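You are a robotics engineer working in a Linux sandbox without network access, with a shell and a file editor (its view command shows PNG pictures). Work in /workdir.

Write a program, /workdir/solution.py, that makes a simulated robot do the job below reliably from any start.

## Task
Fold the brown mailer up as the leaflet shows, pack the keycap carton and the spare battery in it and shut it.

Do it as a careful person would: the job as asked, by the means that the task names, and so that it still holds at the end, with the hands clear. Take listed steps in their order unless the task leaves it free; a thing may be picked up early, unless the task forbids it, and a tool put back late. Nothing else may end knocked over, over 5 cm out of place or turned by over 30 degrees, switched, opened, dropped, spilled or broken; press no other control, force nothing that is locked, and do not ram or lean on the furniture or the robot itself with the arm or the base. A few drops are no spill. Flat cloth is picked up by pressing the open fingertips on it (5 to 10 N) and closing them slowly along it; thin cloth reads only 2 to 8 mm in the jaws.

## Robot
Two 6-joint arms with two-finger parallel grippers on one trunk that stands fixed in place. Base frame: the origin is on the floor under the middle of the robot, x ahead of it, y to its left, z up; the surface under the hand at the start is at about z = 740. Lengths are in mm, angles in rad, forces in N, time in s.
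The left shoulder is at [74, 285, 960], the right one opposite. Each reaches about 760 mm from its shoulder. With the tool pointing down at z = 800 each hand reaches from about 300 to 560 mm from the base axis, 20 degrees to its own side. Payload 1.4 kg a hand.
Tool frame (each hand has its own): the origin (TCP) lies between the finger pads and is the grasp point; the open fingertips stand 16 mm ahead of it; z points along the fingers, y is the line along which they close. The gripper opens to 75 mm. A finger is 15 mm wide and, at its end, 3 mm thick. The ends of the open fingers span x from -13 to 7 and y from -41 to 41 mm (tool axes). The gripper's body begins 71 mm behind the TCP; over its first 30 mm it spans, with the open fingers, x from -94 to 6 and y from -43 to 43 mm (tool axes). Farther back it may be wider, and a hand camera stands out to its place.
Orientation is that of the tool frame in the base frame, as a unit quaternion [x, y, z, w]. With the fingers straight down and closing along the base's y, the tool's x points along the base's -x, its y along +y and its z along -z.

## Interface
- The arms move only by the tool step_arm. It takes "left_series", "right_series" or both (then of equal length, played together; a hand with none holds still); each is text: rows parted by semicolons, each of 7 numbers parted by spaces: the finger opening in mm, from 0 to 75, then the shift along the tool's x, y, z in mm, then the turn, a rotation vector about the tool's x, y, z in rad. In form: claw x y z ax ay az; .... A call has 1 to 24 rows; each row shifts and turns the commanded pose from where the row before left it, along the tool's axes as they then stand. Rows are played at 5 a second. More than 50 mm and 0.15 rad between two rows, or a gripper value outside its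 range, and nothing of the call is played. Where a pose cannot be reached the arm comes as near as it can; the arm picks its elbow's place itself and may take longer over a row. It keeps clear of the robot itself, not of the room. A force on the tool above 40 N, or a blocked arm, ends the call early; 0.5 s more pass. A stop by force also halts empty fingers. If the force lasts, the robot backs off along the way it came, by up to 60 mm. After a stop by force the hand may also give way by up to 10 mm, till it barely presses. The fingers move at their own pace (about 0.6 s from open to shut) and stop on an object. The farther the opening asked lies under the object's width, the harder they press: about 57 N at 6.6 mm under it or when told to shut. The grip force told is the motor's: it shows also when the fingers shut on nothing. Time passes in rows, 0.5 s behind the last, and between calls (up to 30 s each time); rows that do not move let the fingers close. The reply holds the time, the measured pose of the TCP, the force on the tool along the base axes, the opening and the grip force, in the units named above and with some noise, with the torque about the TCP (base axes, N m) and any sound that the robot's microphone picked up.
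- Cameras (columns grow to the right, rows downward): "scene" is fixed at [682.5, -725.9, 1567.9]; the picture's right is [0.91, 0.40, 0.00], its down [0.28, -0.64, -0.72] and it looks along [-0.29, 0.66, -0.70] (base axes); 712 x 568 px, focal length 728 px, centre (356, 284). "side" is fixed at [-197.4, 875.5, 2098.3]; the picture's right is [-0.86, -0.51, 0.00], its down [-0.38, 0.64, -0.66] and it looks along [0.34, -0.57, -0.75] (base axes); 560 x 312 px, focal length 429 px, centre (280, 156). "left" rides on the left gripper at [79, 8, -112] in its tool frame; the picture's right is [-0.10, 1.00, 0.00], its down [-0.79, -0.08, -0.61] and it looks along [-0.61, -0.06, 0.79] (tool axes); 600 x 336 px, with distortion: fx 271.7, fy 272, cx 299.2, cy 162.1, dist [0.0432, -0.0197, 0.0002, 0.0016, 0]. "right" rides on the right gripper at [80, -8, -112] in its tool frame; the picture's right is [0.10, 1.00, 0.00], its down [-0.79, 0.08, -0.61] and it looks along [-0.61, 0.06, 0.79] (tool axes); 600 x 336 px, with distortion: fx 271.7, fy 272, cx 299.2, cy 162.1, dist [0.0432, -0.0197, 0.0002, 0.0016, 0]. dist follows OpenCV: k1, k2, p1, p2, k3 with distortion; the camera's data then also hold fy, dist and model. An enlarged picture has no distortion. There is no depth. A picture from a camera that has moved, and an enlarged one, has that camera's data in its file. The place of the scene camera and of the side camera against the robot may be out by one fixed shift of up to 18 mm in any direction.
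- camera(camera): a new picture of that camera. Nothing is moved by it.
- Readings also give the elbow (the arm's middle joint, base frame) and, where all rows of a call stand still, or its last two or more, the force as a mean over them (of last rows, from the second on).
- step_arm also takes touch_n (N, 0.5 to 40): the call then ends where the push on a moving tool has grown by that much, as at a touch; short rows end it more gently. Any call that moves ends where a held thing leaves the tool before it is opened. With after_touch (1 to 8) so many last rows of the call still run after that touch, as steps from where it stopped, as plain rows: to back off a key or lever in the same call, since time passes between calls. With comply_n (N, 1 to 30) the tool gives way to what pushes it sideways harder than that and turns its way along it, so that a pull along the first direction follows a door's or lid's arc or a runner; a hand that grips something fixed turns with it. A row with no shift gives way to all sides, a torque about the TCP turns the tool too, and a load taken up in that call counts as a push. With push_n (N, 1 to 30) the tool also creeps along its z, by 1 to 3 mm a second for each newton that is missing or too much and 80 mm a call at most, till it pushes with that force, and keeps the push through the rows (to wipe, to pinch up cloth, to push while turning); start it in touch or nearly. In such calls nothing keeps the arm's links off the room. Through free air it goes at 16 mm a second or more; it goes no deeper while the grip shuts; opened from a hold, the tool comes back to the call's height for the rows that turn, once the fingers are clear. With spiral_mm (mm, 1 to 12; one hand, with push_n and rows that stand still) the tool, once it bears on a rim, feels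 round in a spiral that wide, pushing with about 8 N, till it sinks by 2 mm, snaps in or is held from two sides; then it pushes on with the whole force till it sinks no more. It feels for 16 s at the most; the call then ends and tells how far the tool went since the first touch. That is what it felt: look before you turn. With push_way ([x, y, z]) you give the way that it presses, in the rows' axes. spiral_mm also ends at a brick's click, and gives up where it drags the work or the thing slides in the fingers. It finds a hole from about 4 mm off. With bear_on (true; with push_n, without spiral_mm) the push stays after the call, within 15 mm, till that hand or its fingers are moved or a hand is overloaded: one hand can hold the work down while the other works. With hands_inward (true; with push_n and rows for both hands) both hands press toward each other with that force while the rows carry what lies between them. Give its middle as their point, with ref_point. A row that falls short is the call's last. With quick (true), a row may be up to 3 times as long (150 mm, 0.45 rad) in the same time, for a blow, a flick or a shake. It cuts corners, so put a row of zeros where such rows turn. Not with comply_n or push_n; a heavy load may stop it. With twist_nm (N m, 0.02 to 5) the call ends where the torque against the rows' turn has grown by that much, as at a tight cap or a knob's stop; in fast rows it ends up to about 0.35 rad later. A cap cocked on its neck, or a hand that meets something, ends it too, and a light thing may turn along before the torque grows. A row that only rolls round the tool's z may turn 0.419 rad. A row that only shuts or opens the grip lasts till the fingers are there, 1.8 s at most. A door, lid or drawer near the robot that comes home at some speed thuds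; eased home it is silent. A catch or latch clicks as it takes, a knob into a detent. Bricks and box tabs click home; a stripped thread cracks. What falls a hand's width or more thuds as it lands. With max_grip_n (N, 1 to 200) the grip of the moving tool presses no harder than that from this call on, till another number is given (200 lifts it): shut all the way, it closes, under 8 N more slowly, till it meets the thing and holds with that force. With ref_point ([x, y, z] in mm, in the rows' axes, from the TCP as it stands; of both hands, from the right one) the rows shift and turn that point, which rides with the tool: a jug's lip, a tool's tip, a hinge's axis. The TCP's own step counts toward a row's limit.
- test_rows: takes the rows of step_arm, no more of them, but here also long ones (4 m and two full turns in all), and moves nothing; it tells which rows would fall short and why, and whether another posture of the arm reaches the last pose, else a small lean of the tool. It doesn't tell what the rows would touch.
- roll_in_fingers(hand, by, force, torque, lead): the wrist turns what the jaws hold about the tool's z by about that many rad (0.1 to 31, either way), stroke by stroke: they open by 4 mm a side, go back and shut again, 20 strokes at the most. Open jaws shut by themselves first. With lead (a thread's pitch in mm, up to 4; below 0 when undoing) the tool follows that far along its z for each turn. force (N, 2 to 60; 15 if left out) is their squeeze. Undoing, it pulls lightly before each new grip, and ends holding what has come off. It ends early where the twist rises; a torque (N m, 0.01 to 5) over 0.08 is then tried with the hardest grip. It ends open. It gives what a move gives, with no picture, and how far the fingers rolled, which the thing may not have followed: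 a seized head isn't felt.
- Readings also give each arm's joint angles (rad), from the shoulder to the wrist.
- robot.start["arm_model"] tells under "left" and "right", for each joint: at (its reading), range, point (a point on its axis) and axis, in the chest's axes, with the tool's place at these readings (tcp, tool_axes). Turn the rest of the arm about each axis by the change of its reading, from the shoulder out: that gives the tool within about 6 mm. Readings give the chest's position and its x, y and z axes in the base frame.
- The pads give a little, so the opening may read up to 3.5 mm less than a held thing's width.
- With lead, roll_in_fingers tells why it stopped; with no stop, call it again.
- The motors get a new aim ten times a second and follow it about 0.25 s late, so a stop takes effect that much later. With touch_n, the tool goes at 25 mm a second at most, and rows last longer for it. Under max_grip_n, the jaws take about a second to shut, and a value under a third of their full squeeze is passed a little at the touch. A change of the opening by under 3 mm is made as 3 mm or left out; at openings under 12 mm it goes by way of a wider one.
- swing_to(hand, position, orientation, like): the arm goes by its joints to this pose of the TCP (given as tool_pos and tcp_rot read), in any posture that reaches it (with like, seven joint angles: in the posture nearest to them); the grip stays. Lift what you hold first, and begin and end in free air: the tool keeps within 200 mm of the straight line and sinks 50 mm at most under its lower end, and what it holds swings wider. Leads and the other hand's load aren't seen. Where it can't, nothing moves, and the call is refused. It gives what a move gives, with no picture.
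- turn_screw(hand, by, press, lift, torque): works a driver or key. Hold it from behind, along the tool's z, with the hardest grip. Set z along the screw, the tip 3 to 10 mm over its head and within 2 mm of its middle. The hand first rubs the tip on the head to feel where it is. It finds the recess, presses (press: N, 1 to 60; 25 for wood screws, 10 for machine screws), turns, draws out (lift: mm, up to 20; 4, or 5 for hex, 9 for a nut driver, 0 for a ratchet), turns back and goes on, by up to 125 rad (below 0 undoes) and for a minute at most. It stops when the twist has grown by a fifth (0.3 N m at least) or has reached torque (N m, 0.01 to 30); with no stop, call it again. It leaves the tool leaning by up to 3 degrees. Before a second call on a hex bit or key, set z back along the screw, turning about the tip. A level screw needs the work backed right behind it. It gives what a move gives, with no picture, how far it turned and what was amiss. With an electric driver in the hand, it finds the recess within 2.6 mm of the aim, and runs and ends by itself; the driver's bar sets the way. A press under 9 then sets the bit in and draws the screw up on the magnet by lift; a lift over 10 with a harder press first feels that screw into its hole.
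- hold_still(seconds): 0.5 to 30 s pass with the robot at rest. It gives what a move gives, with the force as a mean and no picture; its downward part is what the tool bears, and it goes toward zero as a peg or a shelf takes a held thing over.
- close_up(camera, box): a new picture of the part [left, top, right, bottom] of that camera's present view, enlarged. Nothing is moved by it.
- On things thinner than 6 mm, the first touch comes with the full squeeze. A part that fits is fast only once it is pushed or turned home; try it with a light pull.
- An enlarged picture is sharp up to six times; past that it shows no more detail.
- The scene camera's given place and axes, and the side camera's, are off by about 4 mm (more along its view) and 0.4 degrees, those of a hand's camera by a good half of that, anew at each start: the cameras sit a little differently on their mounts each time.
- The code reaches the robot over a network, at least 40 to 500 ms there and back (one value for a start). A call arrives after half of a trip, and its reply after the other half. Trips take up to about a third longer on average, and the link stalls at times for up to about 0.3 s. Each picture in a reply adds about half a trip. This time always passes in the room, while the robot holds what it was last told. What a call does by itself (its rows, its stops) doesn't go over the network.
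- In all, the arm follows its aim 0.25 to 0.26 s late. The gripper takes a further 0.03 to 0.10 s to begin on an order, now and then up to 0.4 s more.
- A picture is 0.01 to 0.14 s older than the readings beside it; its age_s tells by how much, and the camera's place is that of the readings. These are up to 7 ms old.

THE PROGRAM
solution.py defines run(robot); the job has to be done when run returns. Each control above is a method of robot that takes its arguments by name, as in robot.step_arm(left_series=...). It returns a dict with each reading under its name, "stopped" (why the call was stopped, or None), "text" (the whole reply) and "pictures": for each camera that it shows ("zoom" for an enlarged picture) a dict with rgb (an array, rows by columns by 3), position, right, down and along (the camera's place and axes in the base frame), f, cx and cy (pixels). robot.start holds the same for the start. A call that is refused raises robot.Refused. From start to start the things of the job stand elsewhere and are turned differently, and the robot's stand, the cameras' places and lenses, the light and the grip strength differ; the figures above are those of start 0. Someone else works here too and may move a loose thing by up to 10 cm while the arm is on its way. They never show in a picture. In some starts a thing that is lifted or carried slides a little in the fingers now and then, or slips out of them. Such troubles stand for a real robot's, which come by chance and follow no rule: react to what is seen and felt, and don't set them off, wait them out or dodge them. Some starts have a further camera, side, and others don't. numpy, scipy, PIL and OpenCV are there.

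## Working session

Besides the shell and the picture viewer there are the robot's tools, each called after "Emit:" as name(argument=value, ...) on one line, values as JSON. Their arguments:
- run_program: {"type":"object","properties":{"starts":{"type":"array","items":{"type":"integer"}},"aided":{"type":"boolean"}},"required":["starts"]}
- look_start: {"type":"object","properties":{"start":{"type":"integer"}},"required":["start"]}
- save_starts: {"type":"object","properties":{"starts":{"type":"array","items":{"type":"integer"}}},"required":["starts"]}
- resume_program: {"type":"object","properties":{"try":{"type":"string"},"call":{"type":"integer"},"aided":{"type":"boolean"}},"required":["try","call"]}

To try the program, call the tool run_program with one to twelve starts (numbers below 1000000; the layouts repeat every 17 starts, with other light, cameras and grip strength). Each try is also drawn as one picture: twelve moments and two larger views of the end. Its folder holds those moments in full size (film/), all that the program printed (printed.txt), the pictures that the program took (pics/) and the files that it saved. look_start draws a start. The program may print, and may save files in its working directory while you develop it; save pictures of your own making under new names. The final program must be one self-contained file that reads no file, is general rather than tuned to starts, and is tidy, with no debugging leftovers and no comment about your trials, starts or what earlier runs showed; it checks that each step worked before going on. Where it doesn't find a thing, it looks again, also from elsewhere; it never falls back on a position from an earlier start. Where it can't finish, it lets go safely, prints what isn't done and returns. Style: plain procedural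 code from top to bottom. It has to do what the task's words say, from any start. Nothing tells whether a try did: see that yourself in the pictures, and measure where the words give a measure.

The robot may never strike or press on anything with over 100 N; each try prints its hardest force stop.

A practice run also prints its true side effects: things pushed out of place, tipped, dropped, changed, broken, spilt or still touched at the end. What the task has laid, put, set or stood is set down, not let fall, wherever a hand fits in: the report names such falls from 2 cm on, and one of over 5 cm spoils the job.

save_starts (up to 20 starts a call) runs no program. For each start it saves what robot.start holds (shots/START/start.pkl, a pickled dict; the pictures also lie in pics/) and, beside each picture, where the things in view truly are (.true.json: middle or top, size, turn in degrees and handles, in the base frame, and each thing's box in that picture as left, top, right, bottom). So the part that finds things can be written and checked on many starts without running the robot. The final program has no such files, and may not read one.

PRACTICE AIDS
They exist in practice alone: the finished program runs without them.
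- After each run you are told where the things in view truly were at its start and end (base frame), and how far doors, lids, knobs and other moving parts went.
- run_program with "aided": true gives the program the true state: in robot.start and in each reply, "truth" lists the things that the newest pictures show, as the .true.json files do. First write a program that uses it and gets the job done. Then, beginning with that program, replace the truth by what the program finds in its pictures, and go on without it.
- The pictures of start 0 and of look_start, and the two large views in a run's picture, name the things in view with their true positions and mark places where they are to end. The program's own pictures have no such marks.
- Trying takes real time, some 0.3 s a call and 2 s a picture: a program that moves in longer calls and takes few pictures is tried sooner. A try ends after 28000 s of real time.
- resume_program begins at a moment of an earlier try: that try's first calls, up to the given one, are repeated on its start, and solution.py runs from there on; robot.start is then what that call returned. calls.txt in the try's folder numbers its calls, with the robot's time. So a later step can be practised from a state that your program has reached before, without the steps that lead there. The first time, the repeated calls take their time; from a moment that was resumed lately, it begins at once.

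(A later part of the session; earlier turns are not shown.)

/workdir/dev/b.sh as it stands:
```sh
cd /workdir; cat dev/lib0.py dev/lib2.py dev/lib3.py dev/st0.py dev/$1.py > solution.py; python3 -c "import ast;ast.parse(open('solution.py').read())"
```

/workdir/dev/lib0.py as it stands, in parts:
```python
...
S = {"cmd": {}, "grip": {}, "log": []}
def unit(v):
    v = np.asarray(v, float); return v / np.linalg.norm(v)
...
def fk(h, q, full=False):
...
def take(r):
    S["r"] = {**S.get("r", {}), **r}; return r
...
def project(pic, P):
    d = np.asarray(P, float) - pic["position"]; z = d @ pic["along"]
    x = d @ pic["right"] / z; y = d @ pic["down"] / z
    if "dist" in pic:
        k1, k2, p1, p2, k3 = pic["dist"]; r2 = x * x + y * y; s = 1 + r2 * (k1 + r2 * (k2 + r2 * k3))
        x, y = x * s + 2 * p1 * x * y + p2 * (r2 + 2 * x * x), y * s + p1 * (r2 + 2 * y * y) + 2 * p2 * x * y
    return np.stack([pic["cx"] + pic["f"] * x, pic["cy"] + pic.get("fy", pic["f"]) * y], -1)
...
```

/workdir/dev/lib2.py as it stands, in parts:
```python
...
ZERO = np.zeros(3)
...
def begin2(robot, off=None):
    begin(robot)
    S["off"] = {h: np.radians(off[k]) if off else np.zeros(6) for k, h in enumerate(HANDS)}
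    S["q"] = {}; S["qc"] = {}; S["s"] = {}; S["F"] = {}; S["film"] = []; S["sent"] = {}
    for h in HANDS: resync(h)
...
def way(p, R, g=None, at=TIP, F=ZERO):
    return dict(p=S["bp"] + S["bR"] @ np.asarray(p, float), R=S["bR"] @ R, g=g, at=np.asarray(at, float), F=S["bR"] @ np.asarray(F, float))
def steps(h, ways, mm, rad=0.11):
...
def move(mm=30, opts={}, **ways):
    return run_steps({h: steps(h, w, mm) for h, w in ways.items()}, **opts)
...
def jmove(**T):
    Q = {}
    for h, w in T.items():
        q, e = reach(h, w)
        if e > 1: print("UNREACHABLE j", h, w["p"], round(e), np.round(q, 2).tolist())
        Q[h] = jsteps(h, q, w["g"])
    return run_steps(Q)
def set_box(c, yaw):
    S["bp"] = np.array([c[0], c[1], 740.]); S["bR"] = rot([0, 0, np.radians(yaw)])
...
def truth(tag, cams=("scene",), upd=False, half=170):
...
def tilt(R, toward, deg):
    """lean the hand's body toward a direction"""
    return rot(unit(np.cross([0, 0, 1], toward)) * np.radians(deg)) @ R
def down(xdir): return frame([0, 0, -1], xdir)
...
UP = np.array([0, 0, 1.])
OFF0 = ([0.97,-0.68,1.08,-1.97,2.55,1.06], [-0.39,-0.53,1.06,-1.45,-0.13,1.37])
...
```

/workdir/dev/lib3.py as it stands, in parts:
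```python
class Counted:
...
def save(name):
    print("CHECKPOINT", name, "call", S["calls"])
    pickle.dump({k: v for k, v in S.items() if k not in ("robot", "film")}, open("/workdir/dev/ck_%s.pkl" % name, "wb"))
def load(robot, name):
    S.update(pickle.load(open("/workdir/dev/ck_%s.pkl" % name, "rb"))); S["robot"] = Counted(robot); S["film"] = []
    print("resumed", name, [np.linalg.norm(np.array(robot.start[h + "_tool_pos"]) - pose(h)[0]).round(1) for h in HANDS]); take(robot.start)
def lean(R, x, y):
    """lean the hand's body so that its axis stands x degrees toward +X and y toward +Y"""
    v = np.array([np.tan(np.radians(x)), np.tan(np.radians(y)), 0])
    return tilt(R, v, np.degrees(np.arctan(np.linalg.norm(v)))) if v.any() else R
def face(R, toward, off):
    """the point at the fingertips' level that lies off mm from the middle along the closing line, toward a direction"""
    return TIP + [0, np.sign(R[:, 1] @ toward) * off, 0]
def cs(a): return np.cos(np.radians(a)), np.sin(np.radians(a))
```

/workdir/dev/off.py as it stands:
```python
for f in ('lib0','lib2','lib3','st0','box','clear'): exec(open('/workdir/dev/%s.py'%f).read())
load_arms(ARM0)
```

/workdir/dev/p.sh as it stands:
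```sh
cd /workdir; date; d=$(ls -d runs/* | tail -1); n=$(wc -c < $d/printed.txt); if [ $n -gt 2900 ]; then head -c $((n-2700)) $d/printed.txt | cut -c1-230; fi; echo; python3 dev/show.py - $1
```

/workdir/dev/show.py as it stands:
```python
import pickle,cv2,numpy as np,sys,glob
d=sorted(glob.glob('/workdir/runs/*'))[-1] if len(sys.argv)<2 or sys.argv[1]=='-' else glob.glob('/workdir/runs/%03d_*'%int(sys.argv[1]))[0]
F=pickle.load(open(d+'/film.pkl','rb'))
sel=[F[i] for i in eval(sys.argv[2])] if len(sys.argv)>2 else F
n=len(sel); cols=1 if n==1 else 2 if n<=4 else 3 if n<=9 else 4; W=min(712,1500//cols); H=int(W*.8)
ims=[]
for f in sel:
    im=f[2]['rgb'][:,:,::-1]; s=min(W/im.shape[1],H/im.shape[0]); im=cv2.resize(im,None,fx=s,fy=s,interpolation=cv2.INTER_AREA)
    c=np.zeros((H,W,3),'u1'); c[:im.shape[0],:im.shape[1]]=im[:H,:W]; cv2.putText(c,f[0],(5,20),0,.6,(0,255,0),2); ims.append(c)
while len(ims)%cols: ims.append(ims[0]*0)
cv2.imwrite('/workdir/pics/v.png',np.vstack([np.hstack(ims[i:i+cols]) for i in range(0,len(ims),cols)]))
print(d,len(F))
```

Emit:
resume_program(try="023_start0", call=30, aided=true)

```text
start 0: the program ran to its end; ended at 67 s after 14 calls; force stops 0; side effects: spares box right dust is still touched; picture: runs/024_start0/film.png
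truly, at the start (base frame, mm): brown mailer middle [357.0, -96.0, 741.0], turned -88.0 degrees; keycap carton middle [335.0, -398.0, 748.0], turned -5.0 degrees; brown mailer inside top [361.0, -96.0, 743.0], turned -88.0 degrees; spare battery middle [322.0, 237.0, 749.0], turned -27.0 degrees; brown mailer left front ear middle [271.0, 10.0, 741.0], turned to -0.0 degrees (shut 90.0, open 0.0); brown mailer left outer wall middle [354.0, 23.0, 741.0], turned to -0.0 degrees (shut 90.0, open 0.0); brown mailer left wall top middle [353.0, 56.0, 741.0], turned to 0.0 degrees (shut 90.0, open 0.0); brown mailer left inner wall middle [352.0, 90.0, 741.0], turned to 0.0 degrees (shut 90.0, open 0.0); brown mailer front wall middle [273.0, -99.0, 741.0], turned to 0.0 degrees (shut 90.0, open 0.0); brown mailer left back ear middle [437.0, 15.0, 741.0], turned to 0.0 degrees (shut 90.0, open 0.0); brown mailer back wall middle [442.0, -94.0, 741.0], turned to -0.0 degrees (shut 90.0, open 0.0); brown mailer right front ear middle [277.0, -207.0, 741.0], turned to -0.0 degrees (shut 90.0, open 0.0); brown mailer left lid wing middle [522.0, 8.0, 741.0], turned to 0.0 degrees (shut 90.0, open 0.0); brown mailer right outer wall middle [360.0, -215.0, 741.0], turned to -0.0 degrees (shut 90.0, open 0.0); brown mailer lid middle [524.0, -92.0, 741.0], turned to -0.0 degrees (shut 90.0, open 0.0); brown mailer right back ear middle [443.0, -203.0, 741.0], turned to 0.0 degrees (shut 90.0, open 0.0)
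truly, at the end (base frame, mm): brown mailer middle [322.0, -68.0, 742.0], turned -117.0 degrees; keycap carton middle [335.0, -398.0, 748.0], turned -5.0 degrees; brown mailer inside top [326.0, -70.0, 743.0], turned -117.0 degrees; spare battery middle [322.0, 237.0, 749.0], turned -27.0 degrees; brown mailer left wall top middle [391.0, 68.0, 742.0], turned to 0.0 degrees (shut 90.0, open 0.0); brown mailer left inner wall middle [407.0, 98.0, 742.0], turned to 0.0 degrees (shut 90.0, open 0.0); brown mailer left outer wall middle [376.0, 38.0, 742.0], turned to 0.1 degrees (shut 90.0, open 0.0); brown mailer right lid wing middle [341.0, -189.0, 854.0], turned to -4.1 degrees (shut 90.0, open 0.0); brown mailer right back ear middle [325.0, -191.0, 770.0], turned to -0.2 degrees (shut 90.0, open 0.0); brown mailer left back ear middle [423.0, 2.0, 770.0], turned to -0.5 degrees (shut 90.0, open 0.0); brown mailer left front ear middle [297.0, 66.0, 742.0], turned to 0.0 degrees (shut 90.0, open 0.0); brown mailer right wall top middle [253.0, -204.0, 743.0], turned to 0.8 degrees (shut 90.0, open 0.0); brown mailer right inner wall middle [238.0, -234.0, 744.0], turned to -0.0 degrees (shut 90.0, open 0.0); brown mailer right outer wall middle [268.0, -174.0, 742.0], turned to 1.0 degrees (shut 90.0, open 0.0); brown mailer left lid wing middle [430.0, -12.0, 854.0], turned to -0.9 degrees (shut 90.0, open 0.0); brown mailer lid middle [385.0, -100.0, 854.0], turned to -0.1 degrees (shut 90.0, open 0.0)
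truly, parts that move: brown mailer left front ear turns from 90 (shut) to 0 (open) degrees: -0 at the start, -0 to -0 on the way, 0 at the end; brown mailer left outer wall turns from 90 (shut) to 0 (open) degrees: -0 at the start, -0 to 0.1 on the way, 0.1 at the end; brown mailer left wall top turns from 90 (shut) to 0 (open) degrees: 0 at the start, 0 to 0 on the way, 0 at the end; brown mailer left inner wall turns from 90 (shut) to 0 (open) degrees: 0 at the start, 0 to 0 on the way, 0 at the end; brown mailer front wall turns from 90 (shut) to 0 (open) degrees: 0 at the start, 0 to 0.2 on the way, 0.2 at the end; brown mailer left back ear turns from 90 (shut) to 0 (open) degrees: 0 at the start, -3.3 to 0 on the way, -0.5 at the end; brown mailer back wall turns from 90 (shut) to 0 (open) degrees: -0 at the start, -0 to 139.5 on the way, 80.4 at the end; brown mailer right front ear turns from 90 (shut) to 0 (open) degrees: -0 at the start, -0 to 1.7 on the way, 1.7 at the end
resumed back2 [np.float64(0.0), np.float64(1.1)]
[free t=49] box [-6.3  7.7  1. ] yaw -97 tilt 0 BW=134 RBE=-1 RLW=1 | L [-198.7  -92.2   49.2] [-0.8 -0.3  2.3] R [65.6 13.8 46.3] [-0.7 -0.6 -3.9]
[180 t=51] box [-8.4  5.7  1. ] yaw -97 tilt 0 BW=140 L=1 RBE=-7 RLW=1 | L [-199.   -92.2   49.1] [-0.8 -0.3  2.3] R [60.6 32.1 18.3] [ -1.8  -1.6 -10.3]
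[rest t=62] box [-12.2 -28.2   1. ] yaw -110 tilt 0 BW=80 RLW=1 | L [-150.8 -131.7   49.4] [-0.4 -0.4  1.5] R [145.2 175.8  79.3] [-0.   0.1  0.1]
STOP None ["right hand out of reach, approached as far as the arm can: row 2 (row 2: the arm would meet the robot's body; short by 16.0 mm and 0.0 rad)"]
[dragged t=67] box [ 28. -78.   2.] yaw -117 tilt 0 RLW=-4 | L [-157.8   -5.3   12.2] [-5.4 -5.6 34.8] R [147.   87.7  57. ] [ 12.1 -16.7  18.4]
CHECKPOINT back3 call 44
```

```bash
cd /workdir && sh dev/p.sh "[0,1,2,3,4,5]"
```

```text
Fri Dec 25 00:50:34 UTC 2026

/workdir/runs/024_start0 6
```

View /workdir/pics/v.png

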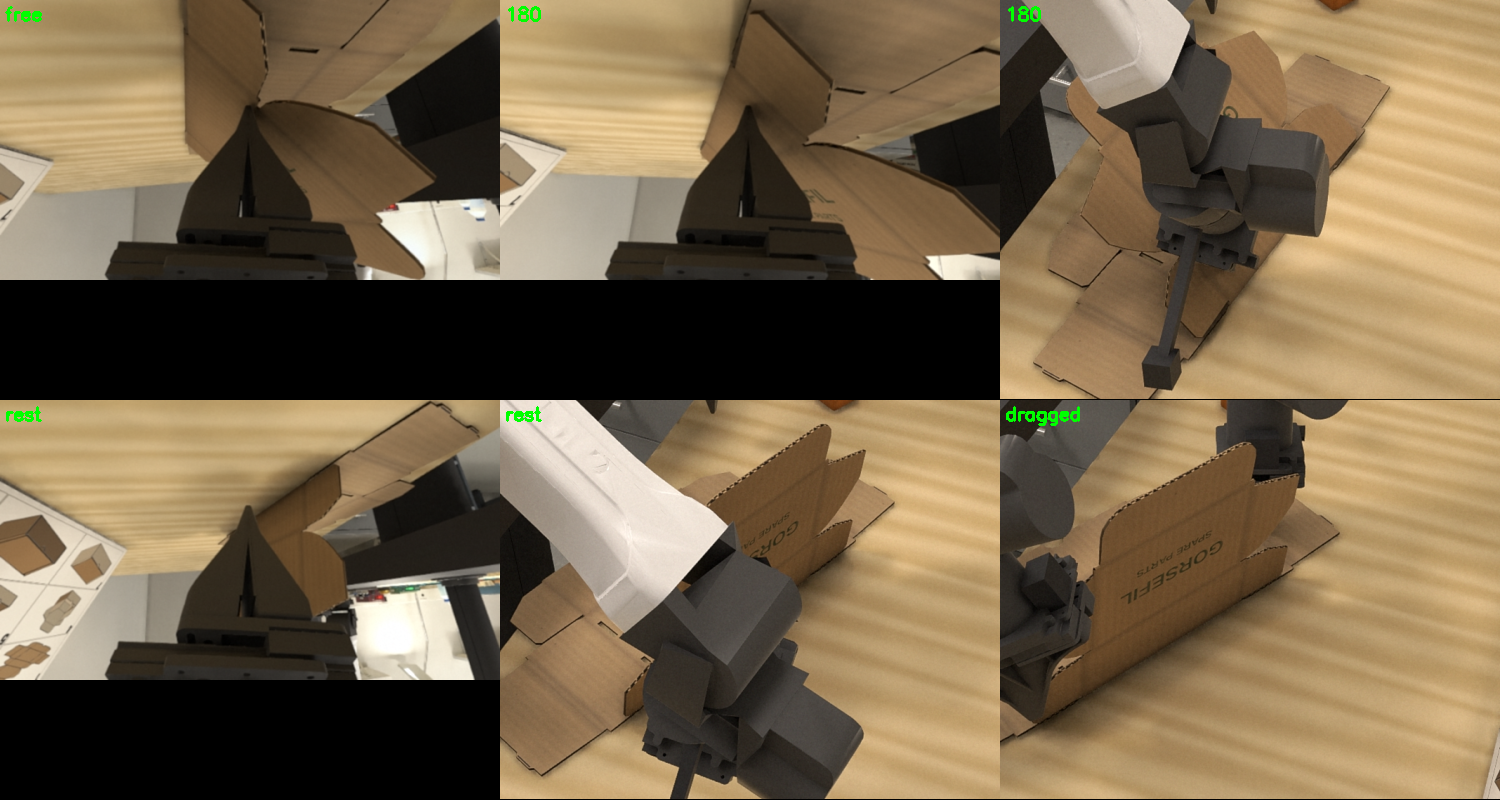

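```bash
cd /workdir && cat >> dev/lib3.py <<'E'
def wait(s): take(S["robot"].hold_still(seconds=s))
E
cat > dev/e14.py <<'E'
def run(robot):
    load(robot, "back2")
    R2 = lean(down([1, 0, 0]), 35, 15)
    def A(a, X, r, fr, ft, R=R2, dz=0, dy=0):
        c, s = cs(a); return way([X, 54 + r * c + dy, r * s + dz], R, 0, face(R, [0, -1, 0], 2.5), [0, -fr * c - ft * s, ft * c - fr * s])
    def release(tag):
        move(right=[A(120, 62, 55, 0, 2), A(95, 62, 55, 0, 0), A(60, 62, 55, 0, 0)], mm=10); truth(tag, ("right",)); wait(4); truth(tag, ("right",))
    release("first")
    for a, f, t in ((140, 5, 1), (145, 8, 1), (145, 8, 20), (150, 12, 1), (150, 12, 20)):
        move(right=[A(85, 62, 55, 0, 1), A(110, 62, 55, 0, 3), A(a, 62, 55, 0, f)], mm=10); wait(t); truth("push %d %d" % (f, t), ("right",))
        release("rest")
E
sh dev/b.sh e14
```

```text
(no output)
```

Emit:
resume_program(try="023_start0", call=30, aided=true)

```text
start 0: the program ran to its end; ended at 150 s after 39 calls; force stops 0; side effects: spares box is still touched; spares box flap is still touched; picture: runs/025_start0/film.png
truly, at the start (base frame, mm): brown mailer middle [357.0, -96.0, 741.0], turned -88.0 degrees; keycap carton middle [335.0, -398.0, 748.0], turned -5.0 degrees; brown mailer inside top [361.0, -96.0, 743.0], turned -88.0 degrees; spare battery middle [322.0, 237.0, 749.0], turned -27.0 degrees; brown mailer left front ear middle [271.0, 10.0, 741.0], turned to -0.0 degrees (shut 90.0, open 0.0); brown mailer left outer wall middle [354.0, 23.0, 741.0], turned to -0.0 degrees (shut 90.0, open 0.0); brown mailer left wall top middle [353.0, 56.0, 741.0], turned to 0.0 degrees (shut 90.0, open 0.0); brown mailer left inner wall middle [352.0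, 90.0, 741.0], turned to 0.0 degrees (shut 90.0, open 0.0); brown mailer front wall middle [273.0, -99.0, 741.0], turned to 0.0 degrees (shut 90.0, open 0.0); brown mailer left back ear middle [437.0, 15.0, 741.0], turned to 0.0 degrees (shut 90.0, open 0.0); brown mailer back wall middle [442.0, -94.0, 741.0], turned to -0.0 degrees (shut 90.0, open 0.0); brown mailer right front ear middle [277.0, -207.0, 741.0], turned to -0.0 degrees (shut 90.0, open 0.0); brown mailer left lid wing middle [522.0, 8.0, 741.0], turned to 0.0 degrees (shut 90.0, open 0.0); brown mailer right outer wall middle [360.0, -215.0, 741.0], turned to -0.0 degrees (shut 90.0, open 0.0); brown mailer lid middle [524.0, -92.0, 741.0], turned to -0.0 degrees (shut 90.0, open 0.0); brown mailer right back ear middle [443.0, -203.0, 741.0], turned to 0.0 degrees (shut 90.0, open 0.0)
truly, at the end (base frame, mm): brown mailer middle [356.0, -97.0, 741.0], turned -89.0 degrees; keycap carton middle [335.0, -398.0, 748.0], turned -5.0 degrees; brown mailer inside top [360.0, -97.0, 743.0], turned -89.0 degrees; spare battery middle [322.0, 237.0, 749.0], turned -27.0 degrees; brown mailer right back ear middle [414.0, -205.0, 771.0], turned to -12.5 degrees (shut 90.0, open 0.0); brown mailer front wall middle [272.0, -98.0, 742.0], turned to 0.0 degrees (shut 90.0, open 0.0); brown mailer right lid wing middle [414.0, -196.0, 855.0], turned to 1.5 degrees (shut 90.0, open 0.0); brown mailer back wall middle [408.0, -96.0, 772.0], turned to 94.0 degrees (shut 90.0, open 0.0); brown mailer lid middle [413.0, -96.0, 854.0], turned to -12.5 degrees (shut 90.0, open 0.0); brown mailer right outer wall middle [357.0, -216.0, 742.0], turned to 0.0 degrees (shut 90.0, open 0.0); brown mailer right front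 ear middle [274.0, -207.0, 742.0], turned to 0.0 degrees (shut 90.0, open 0.0); brown mailer left outer wall middle [355.0, 22.0, 742.0], turned to 0.0 degrees (shut 90.0, open 0.0); brown mailer left front ear middle [272.0, 11.0, 742.0], turned to 0.0 degrees (shut 90.0, open 0.0); brown mailer right wall top middle [358.0, -250.0, 742.0], turned to -0.0 degrees (shut 90.0, open 0.0); brown mailer left back ear middle [412.0, 12.0, 771.0], turned to -12.5 degrees (shut 90.0, open 0.0); brown mailer tuck flap middle [426.0, -96.0, 932.0], turned to -1.3 degrees (shut 90.0, open 0.0)
truly, parts that move: brown mailer left front ear turns from 90 (shut) to 0 (open) degrees: -0 at the start, -0 to -0 on the way, 0 at the end; brown mailer left outer wall turns from 90 (shut) to 0 (open) degrees: -0 at the start, -0 to -0 on the way, 0 at the end; brown mailer left wall top turns from 90 (shut) to 0 (open) degrees: 0 at the start, 0 to 0 on the way, 0 at the end; brown mailer left inner wall turns from 90 (shut) to 0 (open) degrees: 0 at the start, 0 to 0 on the way, 0 at the end; brown mailer front wall turns from 90 (shut) to 0 (open) degrees: 0 at the start, 0 to 0 on the way, 0 at the end; brown mailer left back ear turns from 90 (shut) to 0 (open) degrees: 0 at the start, -26.8 to 0 on the way, -12.5 at the end; brown mailer back wall turns from 90 (shut) to 0 (open) degrees: -0 at the start, -0 to 146 on the way, 94 at the end; brown mailer right front ear turns from 90 (shut) to 0 (open) degrees: -0 at the start, -0 to -0 on the way, 0 at the end
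  0.6   1.2 -17.9] R [63.8 84.3 47.2] [-0.4 -0.2 -0.2]
[push 5 1 t=56] box [-0.5 -1.5  1. ] yaw -89 tilt 0 BW=135 LBE=-1 L=-10 RBE=-1 RLW=1 | L [  7.3 -17.4   4.7] [  0.6   1.2 -17.9] R [62.6 17.9 38.8] [-0.5 -3.7 -4.5]
[rest t=58] box [-0.5 -1.5  1. ] yaw -89 tilt 0 BW=86 LBE=-1 RBE=-1 RLW=2 TF=-1 | L [  7.3 -17.4   4.7] [  0.6   1.3 -18.1] R [63.4 84.  46.8] [-0.3 -0.1 -0.1]
[rest t=63] box [-0.5 -1.5  1. ] yaw -89 tilt 0 BW=86 LBE=-1 RBE=-1 RLW=2 TF=-1 | L [  7.3 -17.4   4.7] [  0.6   1.3 -18.1] R [63.4 84.4 46.9] [-0.3 -0.2 -0.2]
[push 8 1 t=68] box [-0.6 -2.5  1. ] yaw -89 tilt 0 BW=137 LBE=-4 L=-13 RBE=-4 RLW=1 | L [  7.3 -17.4   4.7] [  0.6   1.3 -18.1] R [63.3 16.  36.9] [-1.  -5.1 -8.3]
[rest t=70] box [-0.6 -2.5  1. ] yaw -89 tilt 0 BW=86 RLW=2 TF=-1 | L [  7.3 -17.4   4.7] [  0.6   1.3 -18.1] R [62.9 83.8 47.7] [-0.3 -0.  -0.5]
[rest t=75] box [-0.6 -2.5  1. ] yaw -89 tilt 0 BW=86 RLW=2 TF=-1 | L [  7.3 -17.4   4.7] [  0.6   1.3 -18.1] R [63.  84.2 47.8] [-0.3 -0.  -0.7]
[push 8 20 t=99] box [-0.6 -2.5  1. ] yaw -89 tilt 0 BW=137 LBE=-5 L=-13 RBE=-5 RLW=1 | L [  7.2 -17.5   4.6] [  0.6   1.3 -18.3] R [64.4 15.1 37.2] [-1.6 -4.8 -9.5]
[rest t=102] box [-0.6 -2.5  1. ] yaw -89 tilt 0 BW=86 LBE=-1 RBE=-1 RLW=2 TF=-1 | L [  7.1 -17.5   4.7] [  0.7   1.5 -18.5] R [63.5 83.7 46.2] [-0.2 -0.1 -0. ]
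[rest t=106] box [-0.6 -2.5  1. ] yaw -89 tilt 0 BW=86 LBE=-1 RBE=-1 RLW=2 TF=-1 | L [  7.1 -17.5   4.7] [  0.7   1.5 -18.5] R [63.6 84.1 46.3] [-0.2 -0.3 -0.2]
[push 12 1 t=111] box [-0.6 -2.5  1. ] yaw -89 tilt 0 BW=142 LBE=-15 L=-22 RBE=-15 RLW=1 | L [  7.1 -17.5   4.7] [  0.6   1.4 -18.5] R [64.8  9.7 31.6] [ -1.5  -6.  -13. ]
[rest t=114] box [-0.6 -2.5  1. ] yaw -89 tilt 0 BW=90 LBE=-1 L=-6 RBE=-1 RLW=2 TF=-1 | L [  7.1 -17.5   4.7] [  0.6   1.4 -18.5] R [62.2 83.8 46.7] [ 0.  -0.1  0.2]
[rest t=119] box [-0.6 -2.5  1. ] yaw -89 tilt 0 BW=90 LBE=-1 L=-6 RBE=-1 RLW=2 TF=-1 | L [  7.1 -17.5   4.7] [  0.6   1.4 -18.5] R [62.7 84.8 47.1] [-0.2 -0.2 -0.1]
[push 12 20 t=142] box [-0.6 -2.5  1. ] yaw -89 tilt 0 BW=146 LBE=-27 L=-29 RBE=-27 RLW=1 | L [  6.9 -17.7   4.6] [  0.7   1.5 -18.5] R [64.6  6.5 29.7] [ -1.   -5.8 -12. ]
[rest t=145] box [-0.6 -2.5  1. ] yaw -89 tilt 0 BW=94 LBE=-13 L=-12 RBE=-13 RLW=2 TF=-1 | L [  6.9 -17.6   4.7] [  0.6   1.5 -18.8] R [63.2 83.9 46.8] [-0.2 -0.2 -0.5]
[rest t=150] box [-0.6 -2.5  1. ] yaw -89 tilt 0 BW=94 LBE=-12 L=-12 RBE=-12 RLW=2 TF=-1 | L [  6.9 -17.6   4.7] [  0.6   1.5 -18.8] R [63.4 84.3 46.9] [-0.3 -0.2 -0.7]
```

```bash
cd /workdir && cat > dev/steps.py <<'E'
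X_, Y_ = np.eye(3)[:2]
def hold(h, p, R, f=15, above=50):
    p = np.array(p, float)
    return way(p + above * UP, R, 0), [way(p + 10 * UP, R), dict(way(p, R), mm=5), way(p, R, F=-f * UP)], [way(p, R), way(p + 12 * UP, R)]
def edge_lift(E, n, R, g, f=6):
    at = face(R, n, g / 2); T = lambda d, z, f=0, fz=0: way(E + n * d + UP * z, R, g, at, -n * f + UP * fz)
    return T(5, 35), [T(5, 6), dict(T(5, -1), mm=4), dict(T(-1, -1), mm=4), dict(T(-2, -1, f), n=3), dict(T(-2, -1, f, -7), n=3), dict(T(-2, -1, f, 0), n=3), dict(T(-3, 9, f, 2), n=5)]
def arc(hinge, out, R, g, at):
    def A(a, along, r, fr=0, ft=0, dz=0, R=R, mm=8):
        c, s = cs(a); u = out * c + UP * s; t = UP * c - out * s
        return dict(way(np.array(hinge, float) + along + u * r + UP * dz, R, g, at, t * ft - u * fr), mm=mm)
    return A
def back_wall():
    n = np.array([.335, .942, 0]); e = np.array([.942, -.335, 0])
    RL = lean(down(-X_), -15, -35); h0, h1, h2 = hold("left", [10, -18, 2], RL)
    R = tilt(tilt(down(e), e, 20), n, 3); a0, a1 = edge_lift(np.array([92, 208.4, 0]), n, R, 50)
    jmove(left=h0, right=a0); move(left=h1)
    A = arc([0, 54, 0], Y_, R, 50, face(R, n, 25))
    move(right=a1 + [A(a, 91 * X_, 151, 5, 1.5, -2, mm=5) for a in (10, 25, 48)])
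    move(right=[A(35, 91 * X_, 153, 2, 1, -2), A(22, 91 * X_, 153, 1, .5, -2), A(15, 94 * X_, 162), A(15, 105 * X_, 180), A(20, 110 * X_, 180)])
    truth("back lifted", ("right",))
    R0 = tilt(down(e), e, 35); R1 = lean(down(X_), 35, 0); R2 = lean(down(X_), 35, 15)
    A = arc([0, 54, 0], Y_, R0, 0, face(R0, -Y_, 2.5))
    move(right=[A(20, 110 * X_, 180, mm=20), A(8, 105 * X_, 170, dz=-16, mm=15), A(8, 85 * X_, 160, dz=-16), A(8, 83 * X_, 158, 4, 0, -16), A(25, 83 * X_, 156, 4, 1.5, -16, mm=6), A(45, 83 * X_, 154, 3, 1.5, -16), A(60, 83 * X_, 152, 2, 1.5, -16, mm=12),
                A(75, 83 * X_, 135, 1, 1.5, R=R1, mm=12), A(90, 83 * X_, 130, 1, 1.5, R=R2, mm=12), A(105, 80 * X_, 115, 1, 1.7, R=R2, mm=12), A(115, 70 * X_, 85, 1, 2.3, R=R2, mm=12), A(122, 62 * X_, 55, 1, 3.5, R=R2, mm=12), A(145, 62 * X_, 55, 0, 11, R=R2)])
    truth("back pressed", ("right",))
    move(right=[A(125, 62 * X_, 55, 0, 2, R=R2), A(95, 62 * X_, 55, R=R2), A(60, 62 * X_, 55, R=R2, mm=15), A(60, 170 * X_, 60, R=R2, mm=40)])
    move(left=h2 + [way([-20, -50, 30], RL), way([-150, -60, 50], lean(down(-X_), -25, 0))], right=[way([190, 70, 55], R1), way([190, -15, 55], lean(down(X_), 25, 0))])
def drag(c, yaw, pts=([-170, -15, 2], [170, -15, 2]), f=5):
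    Rs = [lean(down(-X_), -25, 0), lean(down(X_), 25, 0)]
    W = lambda dz, F=(ZERO, ZERO): [way(np.array(p) + dz * UP, R, 0, F=Fk) for p, R, Fk in zip(pts, Rs, F)]
    P = [W(40), W(10), [dict(w, mm=5) for w in W(0)], W(0, (-f * UP, -f * UP))]
    c0 = S["bp"][:2].copy(); y0 = np.degrees(np.arctan2(S["bR"][1, 0], S["bR"][0, 0])); N = 8
    move(left=[p[0] for p in P], right=[p[1] for p in P]); P = P[-1:]
    for k in range(1, N + 1):
        set_box(c0 + (np.array(c) - c0) * k / N, y0 + (yaw - y0) * k / N); w = W(0)
        for i in (0, 1): w[i]["F"] = unit(w[i]["p"] - P[-1][i]["p"]) * .4 * (f + .5) - f * UP; w[i]["n"] = 1
        P.append(w)
    P += [W(0, (-f * UP, -f * UP)), W(0), W(50)]
    move(left=[p[0] for p in P[1:]], right=[p[1] for p in P[1:]])
def front_wall():
    RL = lean(down(-X_), -35, -10); h0, h1, h2 = hold("left", [-38, 18, 2], RL, above=40)
    R = lean(down(X_), 30, -4); a0, a1 = edge_lift(np.array([58, -114.7, 0]), -Y_, R, 44)
    move(left=[way([-120, -10, 50], RL), h0] + h1, right=[way([120, -100, 45], R, 44), a0])
    A = arc([58, -54, 0], -Y_, R, 44, face(R, -Y_, 22))
    move(right=a1 + [A(20, 0, 58, 6, 3, -1, mm=2), A(35, 0, 58, 5, 3.5, -2, mm=3), A(50, 0, 59, 4, 3.5, -5, mm=4)])
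    truth("front 50", ("right",))
    move(right=[A(70, 0, 60, 2, 3.5, -12, mm=5), A(92, 0, 60, 0, 4, -15, mm=5)])
    truth("front 92", ("right",))
    move(right=[A(60, 0, 62, 0, 1, -10), A(40, 0, 66, 0, 0, -5), A(50, 0, 100, mm=15)])
    truth("front lifted", ("right",))
    R = lean(down(X_), 35, -5); A = arc([60, -54, 0], -Y_, R, 0, face(R, Y_, 2.5))
    move(right=[A(50, 0, 100, mm=20), A(35, 0, 80, dz=-20, mm=15), A(45, 0, 66, 1, 1, -20), A(70, 0, 66, 1, 3.5, -18), A(95, 0, 50, 0, 4), A(120, 0, 52, 0, 4), A(145, 0, 54, 0, 11)])
    truth("front pressed", ("right",))
    move(right=[A(125, 0, 54, 0, 2), A(95, 0, 54), A(60, 0, 54), A(60, 0, 90, mm=15)])
    truth("front rest", ("right", "scene"), upd=True)
E
cat > dev/b.sh <<'E'
cd /workdir; cat dev/lib0.py dev/lib2.py dev/lib3.py dev/st0.py dev/steps.py dev/$1.py > solution.py; python3 -c "import ast;ast.parse(open('solution.py').read())"
E
cat > dev/e15.py <<'E'
def run(robot):
    begin2(Counted(robot), OFF0); set_box([358.5, -97.5], -88.6)
    back_wall(); truth("back rest", upd=True)
    drag([400, -40], -90); truth("dragged", upd=True); print(S["bp"]); save("back")
    front_wall(); save("front")
E
sh dev/b.sh e15
```

```text
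(no output)
```

Emit:
run_program(starts=[0], aided=true)

```text
start 0: the program ran to its end; ended at 72 s after 29 calls; force stops 0; side effects: spares box is still touched; picture: runs/026_start0/film.png
truly, at the start (base frame, mm): brown mailer middle [357.0, -96.0, 741.0], turned -88.0 degrees; keycap carton middle [335.0, -398.0, 748.0], turned -5.0 degrees; brown mailer inside top [361.0, -96.0, 743.0], turned -88.0 degrees; spare battery middle [322.0, 237.0, 749.0], turned -27.0 degrees; brown mailer left front ear middle [271.0, 10.0, 741.0], turned to -0.0 degrees (shut 90.0, open 0.0); brown mailer left outer wall middle [354.0, 23.0, 741.0], turned to -0.0 degrees (shut 90.0, open 0.0); brown mailer left wall top middle [353.0, 56.0, 741.0], turned to 0.0 degrees (shut 90.0, open 0.0); brown mailer left inner wall middle [352.0, 90.0, 741.0], turned to 0.0 degrees (shut 90.0, open 0.0); brown mailer front wall middle [273.0, -99.0, 741.0], turned to 0.0 degrees (shut 90.0, open 0.0); brown mailer left back ear middle [437.0, 15.0, 741.0], turned to 0.0 degrees (shut 90.0, open 0.0); brown mailer back wall middle [442.0, -94.0, 741.0], turned to -0.0 degrees (shut 90.0, open 0.0); brown mailer right front ear middle [277.0, -207.0, 741.0], turned to -0.0 degrees (shut 90.0, open 0.0); brown mailer left lid wing middle [522.0, 8.0, 741.0], turned to 0.0 degrees (shut 90.0, open 0.0); brown mailer right outer wall middle [360.0, -215.0, 741.0], turned to -0.0 degrees (shut 90.0, open 0.0); brown mailer lid middle [524.0, -92.0, 741.0], turned to -0.0 degrees (shut 90.0, open 0.0); brown mailer right back ear middle [443.0, -203.0, 741.0], turned to 0.0 degrees (shut 90.0, open 0.0)
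truly, at the end (base frame, mm): brown mailer middle [396.0, -61.0, 741.0], turned -84.0 degrees; keycap carton middle [335.0, -398.0, 748.0], turned -5.0 degrees; brown mailer inside top [400.0, -61.0, 743.0], turned -84.0 degrees; spare battery middle [322.0, 237.0, 749.0], turned -27.0 degrees; brown mailer back wall middle [461.0, -54.0, 770.0], turned to 67.2 degrees (shut 90.0, open 0.0); brown mailer left outer wall middle [383.0, 57.0, 742.0], turned to 0.1 degrees (shut 90.0, open 0.0); brown mailer left back ear middle [452.0, 54.0, 767.0], turned to -7.2 degrees (shut 90.0, open 0.0); brown mailer left wall top middle [380.0, 91.0, 742.0], turned to -0.1 degrees (shut 90.0, open 0.0); brown mailer right front ear middle [325.0, -178.0, 742.0], turned to 0.0 degrees (shut 90.0, open 0.0); brown mailer front wall middle [312.0, -70.0, 742.0], turned to 0.0 degrees (shut 90.0, open 0.0); brown mailer left front ear middle [302.0, 38.0, 742.0], turned to 0.1 degrees (shut 90.0, open 0.0); brown mailer lid middle [499.0, -50.0, 843.0], turned to -7.0 degrees (shut 90.0, open 0.0); brown mailer left lid wing middle [489.0, 49.0, 844.0], turned to 0.0 degrees (shut 90.0, open 0.0); brown mailer left inner wall middle [376.0, 124.0, 742.0], turned to 0.1 degrees (shut 90.0, open 0.0); brown mailer right outer wall middle [409.0, -180.0, 742.0], turned to 0.2 degrees (shut 90.0, open 0.0); brown mailer right back ear middle [475.0, -162.0, 767.0], turned to -7.1 degrees (shut 90.0, open 0.0)
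truly, parts that move: brown mailer left front ear turns from 90 (shut) to 0 (open) degrees: -0 at the start, -0 to 0.1 on the way, 0.1 at the end; brown mailer left outer wall turns from 90 (shut) to 0 (open) degrees: -0 at the start, -0.1 to 0.1 on the way, 0.1 at the end; brown mailer left wall top turns from 90 (shut) to 0 (open) degrees: 0 at the start, -0.1 to 0 on the way, -0.1 at the end; brown mailer left inner wall turns from 90 (shut) to 0 (open) degrees: 0 at the start, 0 to 0.1 on the way, 0.1 at the end; brown mailer front wall turns from 90 (shut) to 0 (open) degrees: 0 at the start, 0 to 0 on the way, 0 at the end; brown mailer left back ear turns from 90 (shut) to 0 (open) degrees: 0 at the start, -7.2 to 0 on the way, -7.2 at the end; brown mailer back wall turns from 90 (shut) to 0 (open) degrees: -0 at the start, -0 to 144.1 on the way, 67.2 at the end; brown mailer right front ear turns from 90 (shut) to 0 (open) degrees: -0 at the start, -0 to -0 on the way, 0 at the end
[back lifted t=20] box [ 0.5 -1.5  1. ] yaw -89 tilt 0 BW=3 L=-1 | L [  8.3 -20.6   4.8] [  0.2   0.9 -17.2] R [103.  197.3  58.1] [ 0.1 -0.   1.1]
[back pressed t=33] box [ 0.5 -1.5  1. ] yaw -89 tilt 0 BW=144 L=-24 RBE=-19 RLW=1 | L [  8.1 -20.5   4.5] [  0.2   0.9 -17.4] R [70.7  0.8 37.7] [ -3.2  -5.8 -14.5]
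[back rest t=40] box [ 0.5 -1.5  1. ] yaw -89 tilt 0 LBE=-7 RBE=-7 RLW=1 | L [-153.4  -63.6   50. ] [ 0.6  0.2 -0.9] R [187.6 -14.7  52. ] [ 0.5 -0.3  2.3]
[dragged t=45] box [ 19. -12.   2.] yaw -89 tilt 0 LBE=-7 RBE=-7 RLW=1 | L [-185.1   -6.    52.3] [-1.1  0.3  1. ] R [152.9  -5.3  51.7] [-0.5  0.1 -1.6]
[389.5 -60.5 740. ]
CHECKPOINT back call 16
[front 50 t=57] box [0.5 6.5 1. ] yaw -84 tilt 0 BW=67 LBE=-7 L=-7 RBE=-7 | L [-41.8  19.6   3.2] [  0.8  -0.9 -14.6] R [ 51.6 -26.6  57.7] [ 0.3 -0.3  0.2]
[front 92 t=59] box [0.5 6.5 1. ] yaw -84 tilt 0 BW=67 LBE=-7 L=-7 RBE=-7 RLW=1 | L [-41.8  19.6   3.2] [  0.8  -0.9 -14.6] R [54.9  4.4 57.6] [-0.2  0.4 -0.3]
[front lifted t=62] box [0.5 6.5 1. ] yaw -84 tilt 0 BW=67 LBE=-7 L=-7 RBE=-7 | L [-41.8  19.6   3.2] [  0.8  -0.9 -14.6] R [ 56.9 -97.3  77.7] [0.4 0.1 0.8]
[front pressed t=68] box [0.5 6.5 1. ] yaw -84 tilt 0 BW=67 LBE=-7 RBE=-7 RLW=1 | L [-41.7  19.6   3.2] [  0.8  -0.9 -14.6] R [74.3 17.  23. ] [ 0.6 -0.6  1.7]
[front rest t=72] box [0.5 6.5 1. ] yaw -84 tilt 0 BW=67 LBE=-7 L=-7 RBE=-7 | L [-42.6  15.3   3.2] [  0.7  -1.  -14.6] R [  48.5 -115.1   76.7] [ 0.   0.2 -0.4]
CHECKPOINT front call 29
```

View /workdir/runs/026_start0/film.png

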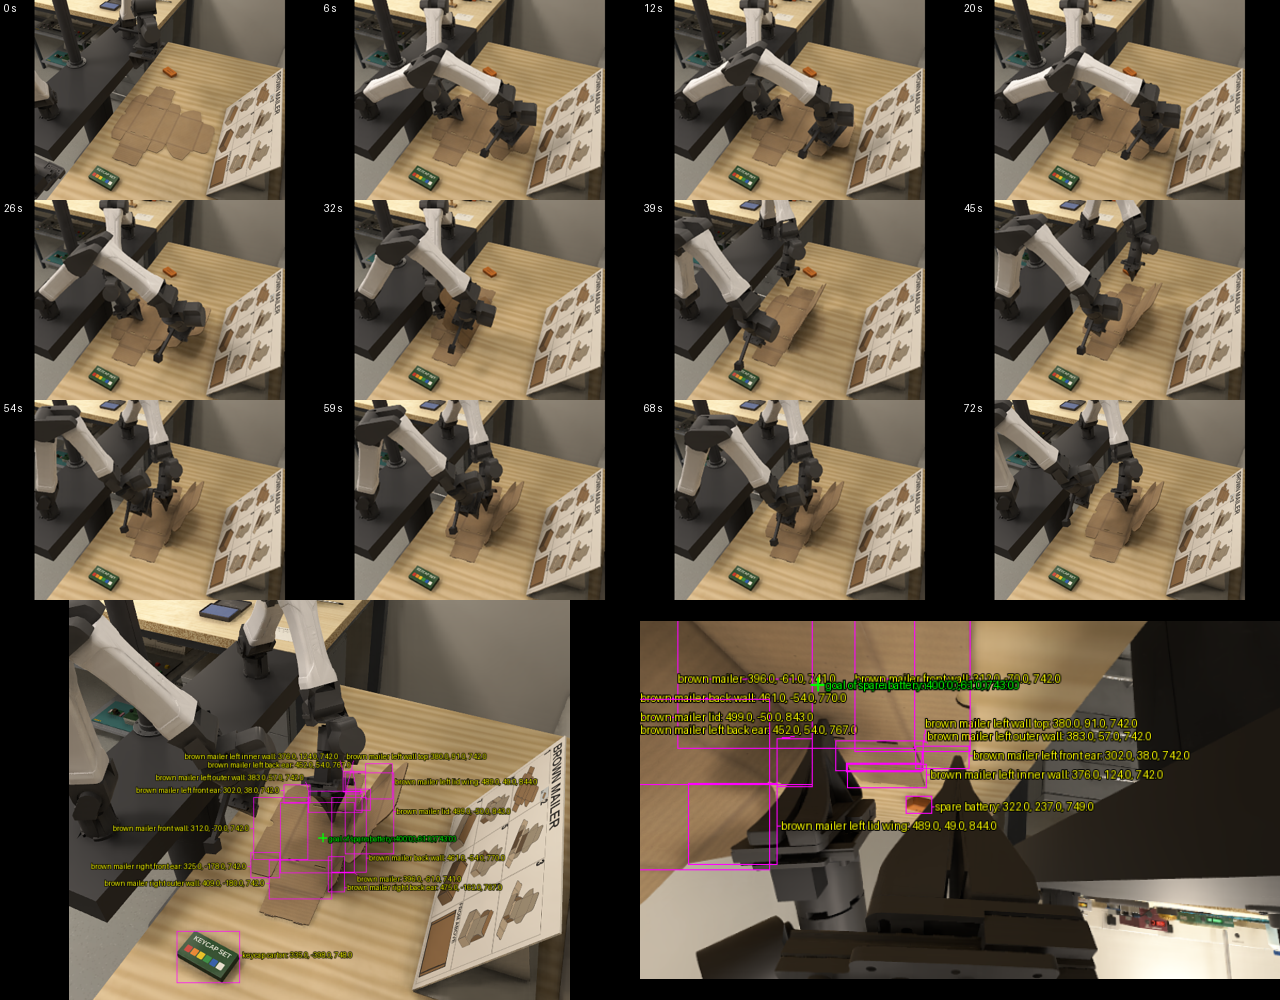

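```bash
cd /workdir && cat > dev/t2.py <<'E'
exec(open('/workdir/dev/off.py').read())
a=S['arm']['left']; p,R,pts,axs=fk('left',np.array([0,1.2,1.2,0,1.57,0]),True); print(np.degrees(a['lim'])); print(p,R.round(2)); print(pts); print(axs.round(2).tolist())
F=pickle.load(open('/workdir/runs/024_start0/film.pkl','rb'))
ims=[]
for f in (F[2],F[4]):
    pic={k:(np.array(v) if not isinstance(v,str) else v) for k,v in f[2].items()}; im=pic['rgb'][:,:,::-1].copy()
    q=f[4]['right'][0]+np.radians(OFF0[1]); p,R,pts,axs=fk('right',q,True)
    for i,c in ((3,(0,0,255)),(4,(0,255,0)),(5,(255,0,0))):
        for t in range(-100,101,20):
            u=project(pic,pts[i]+axs[i]*t); cv2.circle(im,tuple(int(x) for x in u),5 if t==0 else 3 if t>0 else 1,c,-1)
    ims.append(im)
cv2.imwrite('/workdir/pics/v.png',np.hstack(ims))
E
python3 dev/t2.py
```

```text
[[-148.  173.]
 [ -88.  118.]
 [   2.  175.]
 [ -88.   88.]
 [   2.  178.]
 [-118.  118.]]
[665.7 299.8 708.7] [[-0.7  0.   0.7]
 [ 0.   1.  -0. ]
 [-0.7 -0.  -0.7]]
[[  60.1  300.   919.2]
 [  80.1  300.   960.1]
 [ 326.2  300.  1055.7]
 [ 535.9  300.   915.6]
 [ 615.   300.   887.8]
 [ 609.7  300.   835.1]]
[[0.0, 0.0, -1.0], [0.0, 1.0, 0.0], [0.0, 1.0, 0.0], [0.0, 1.0, 0.0], [0.74, -0.0, 0.68], [-0.68, 0.0, 0.74]]
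```

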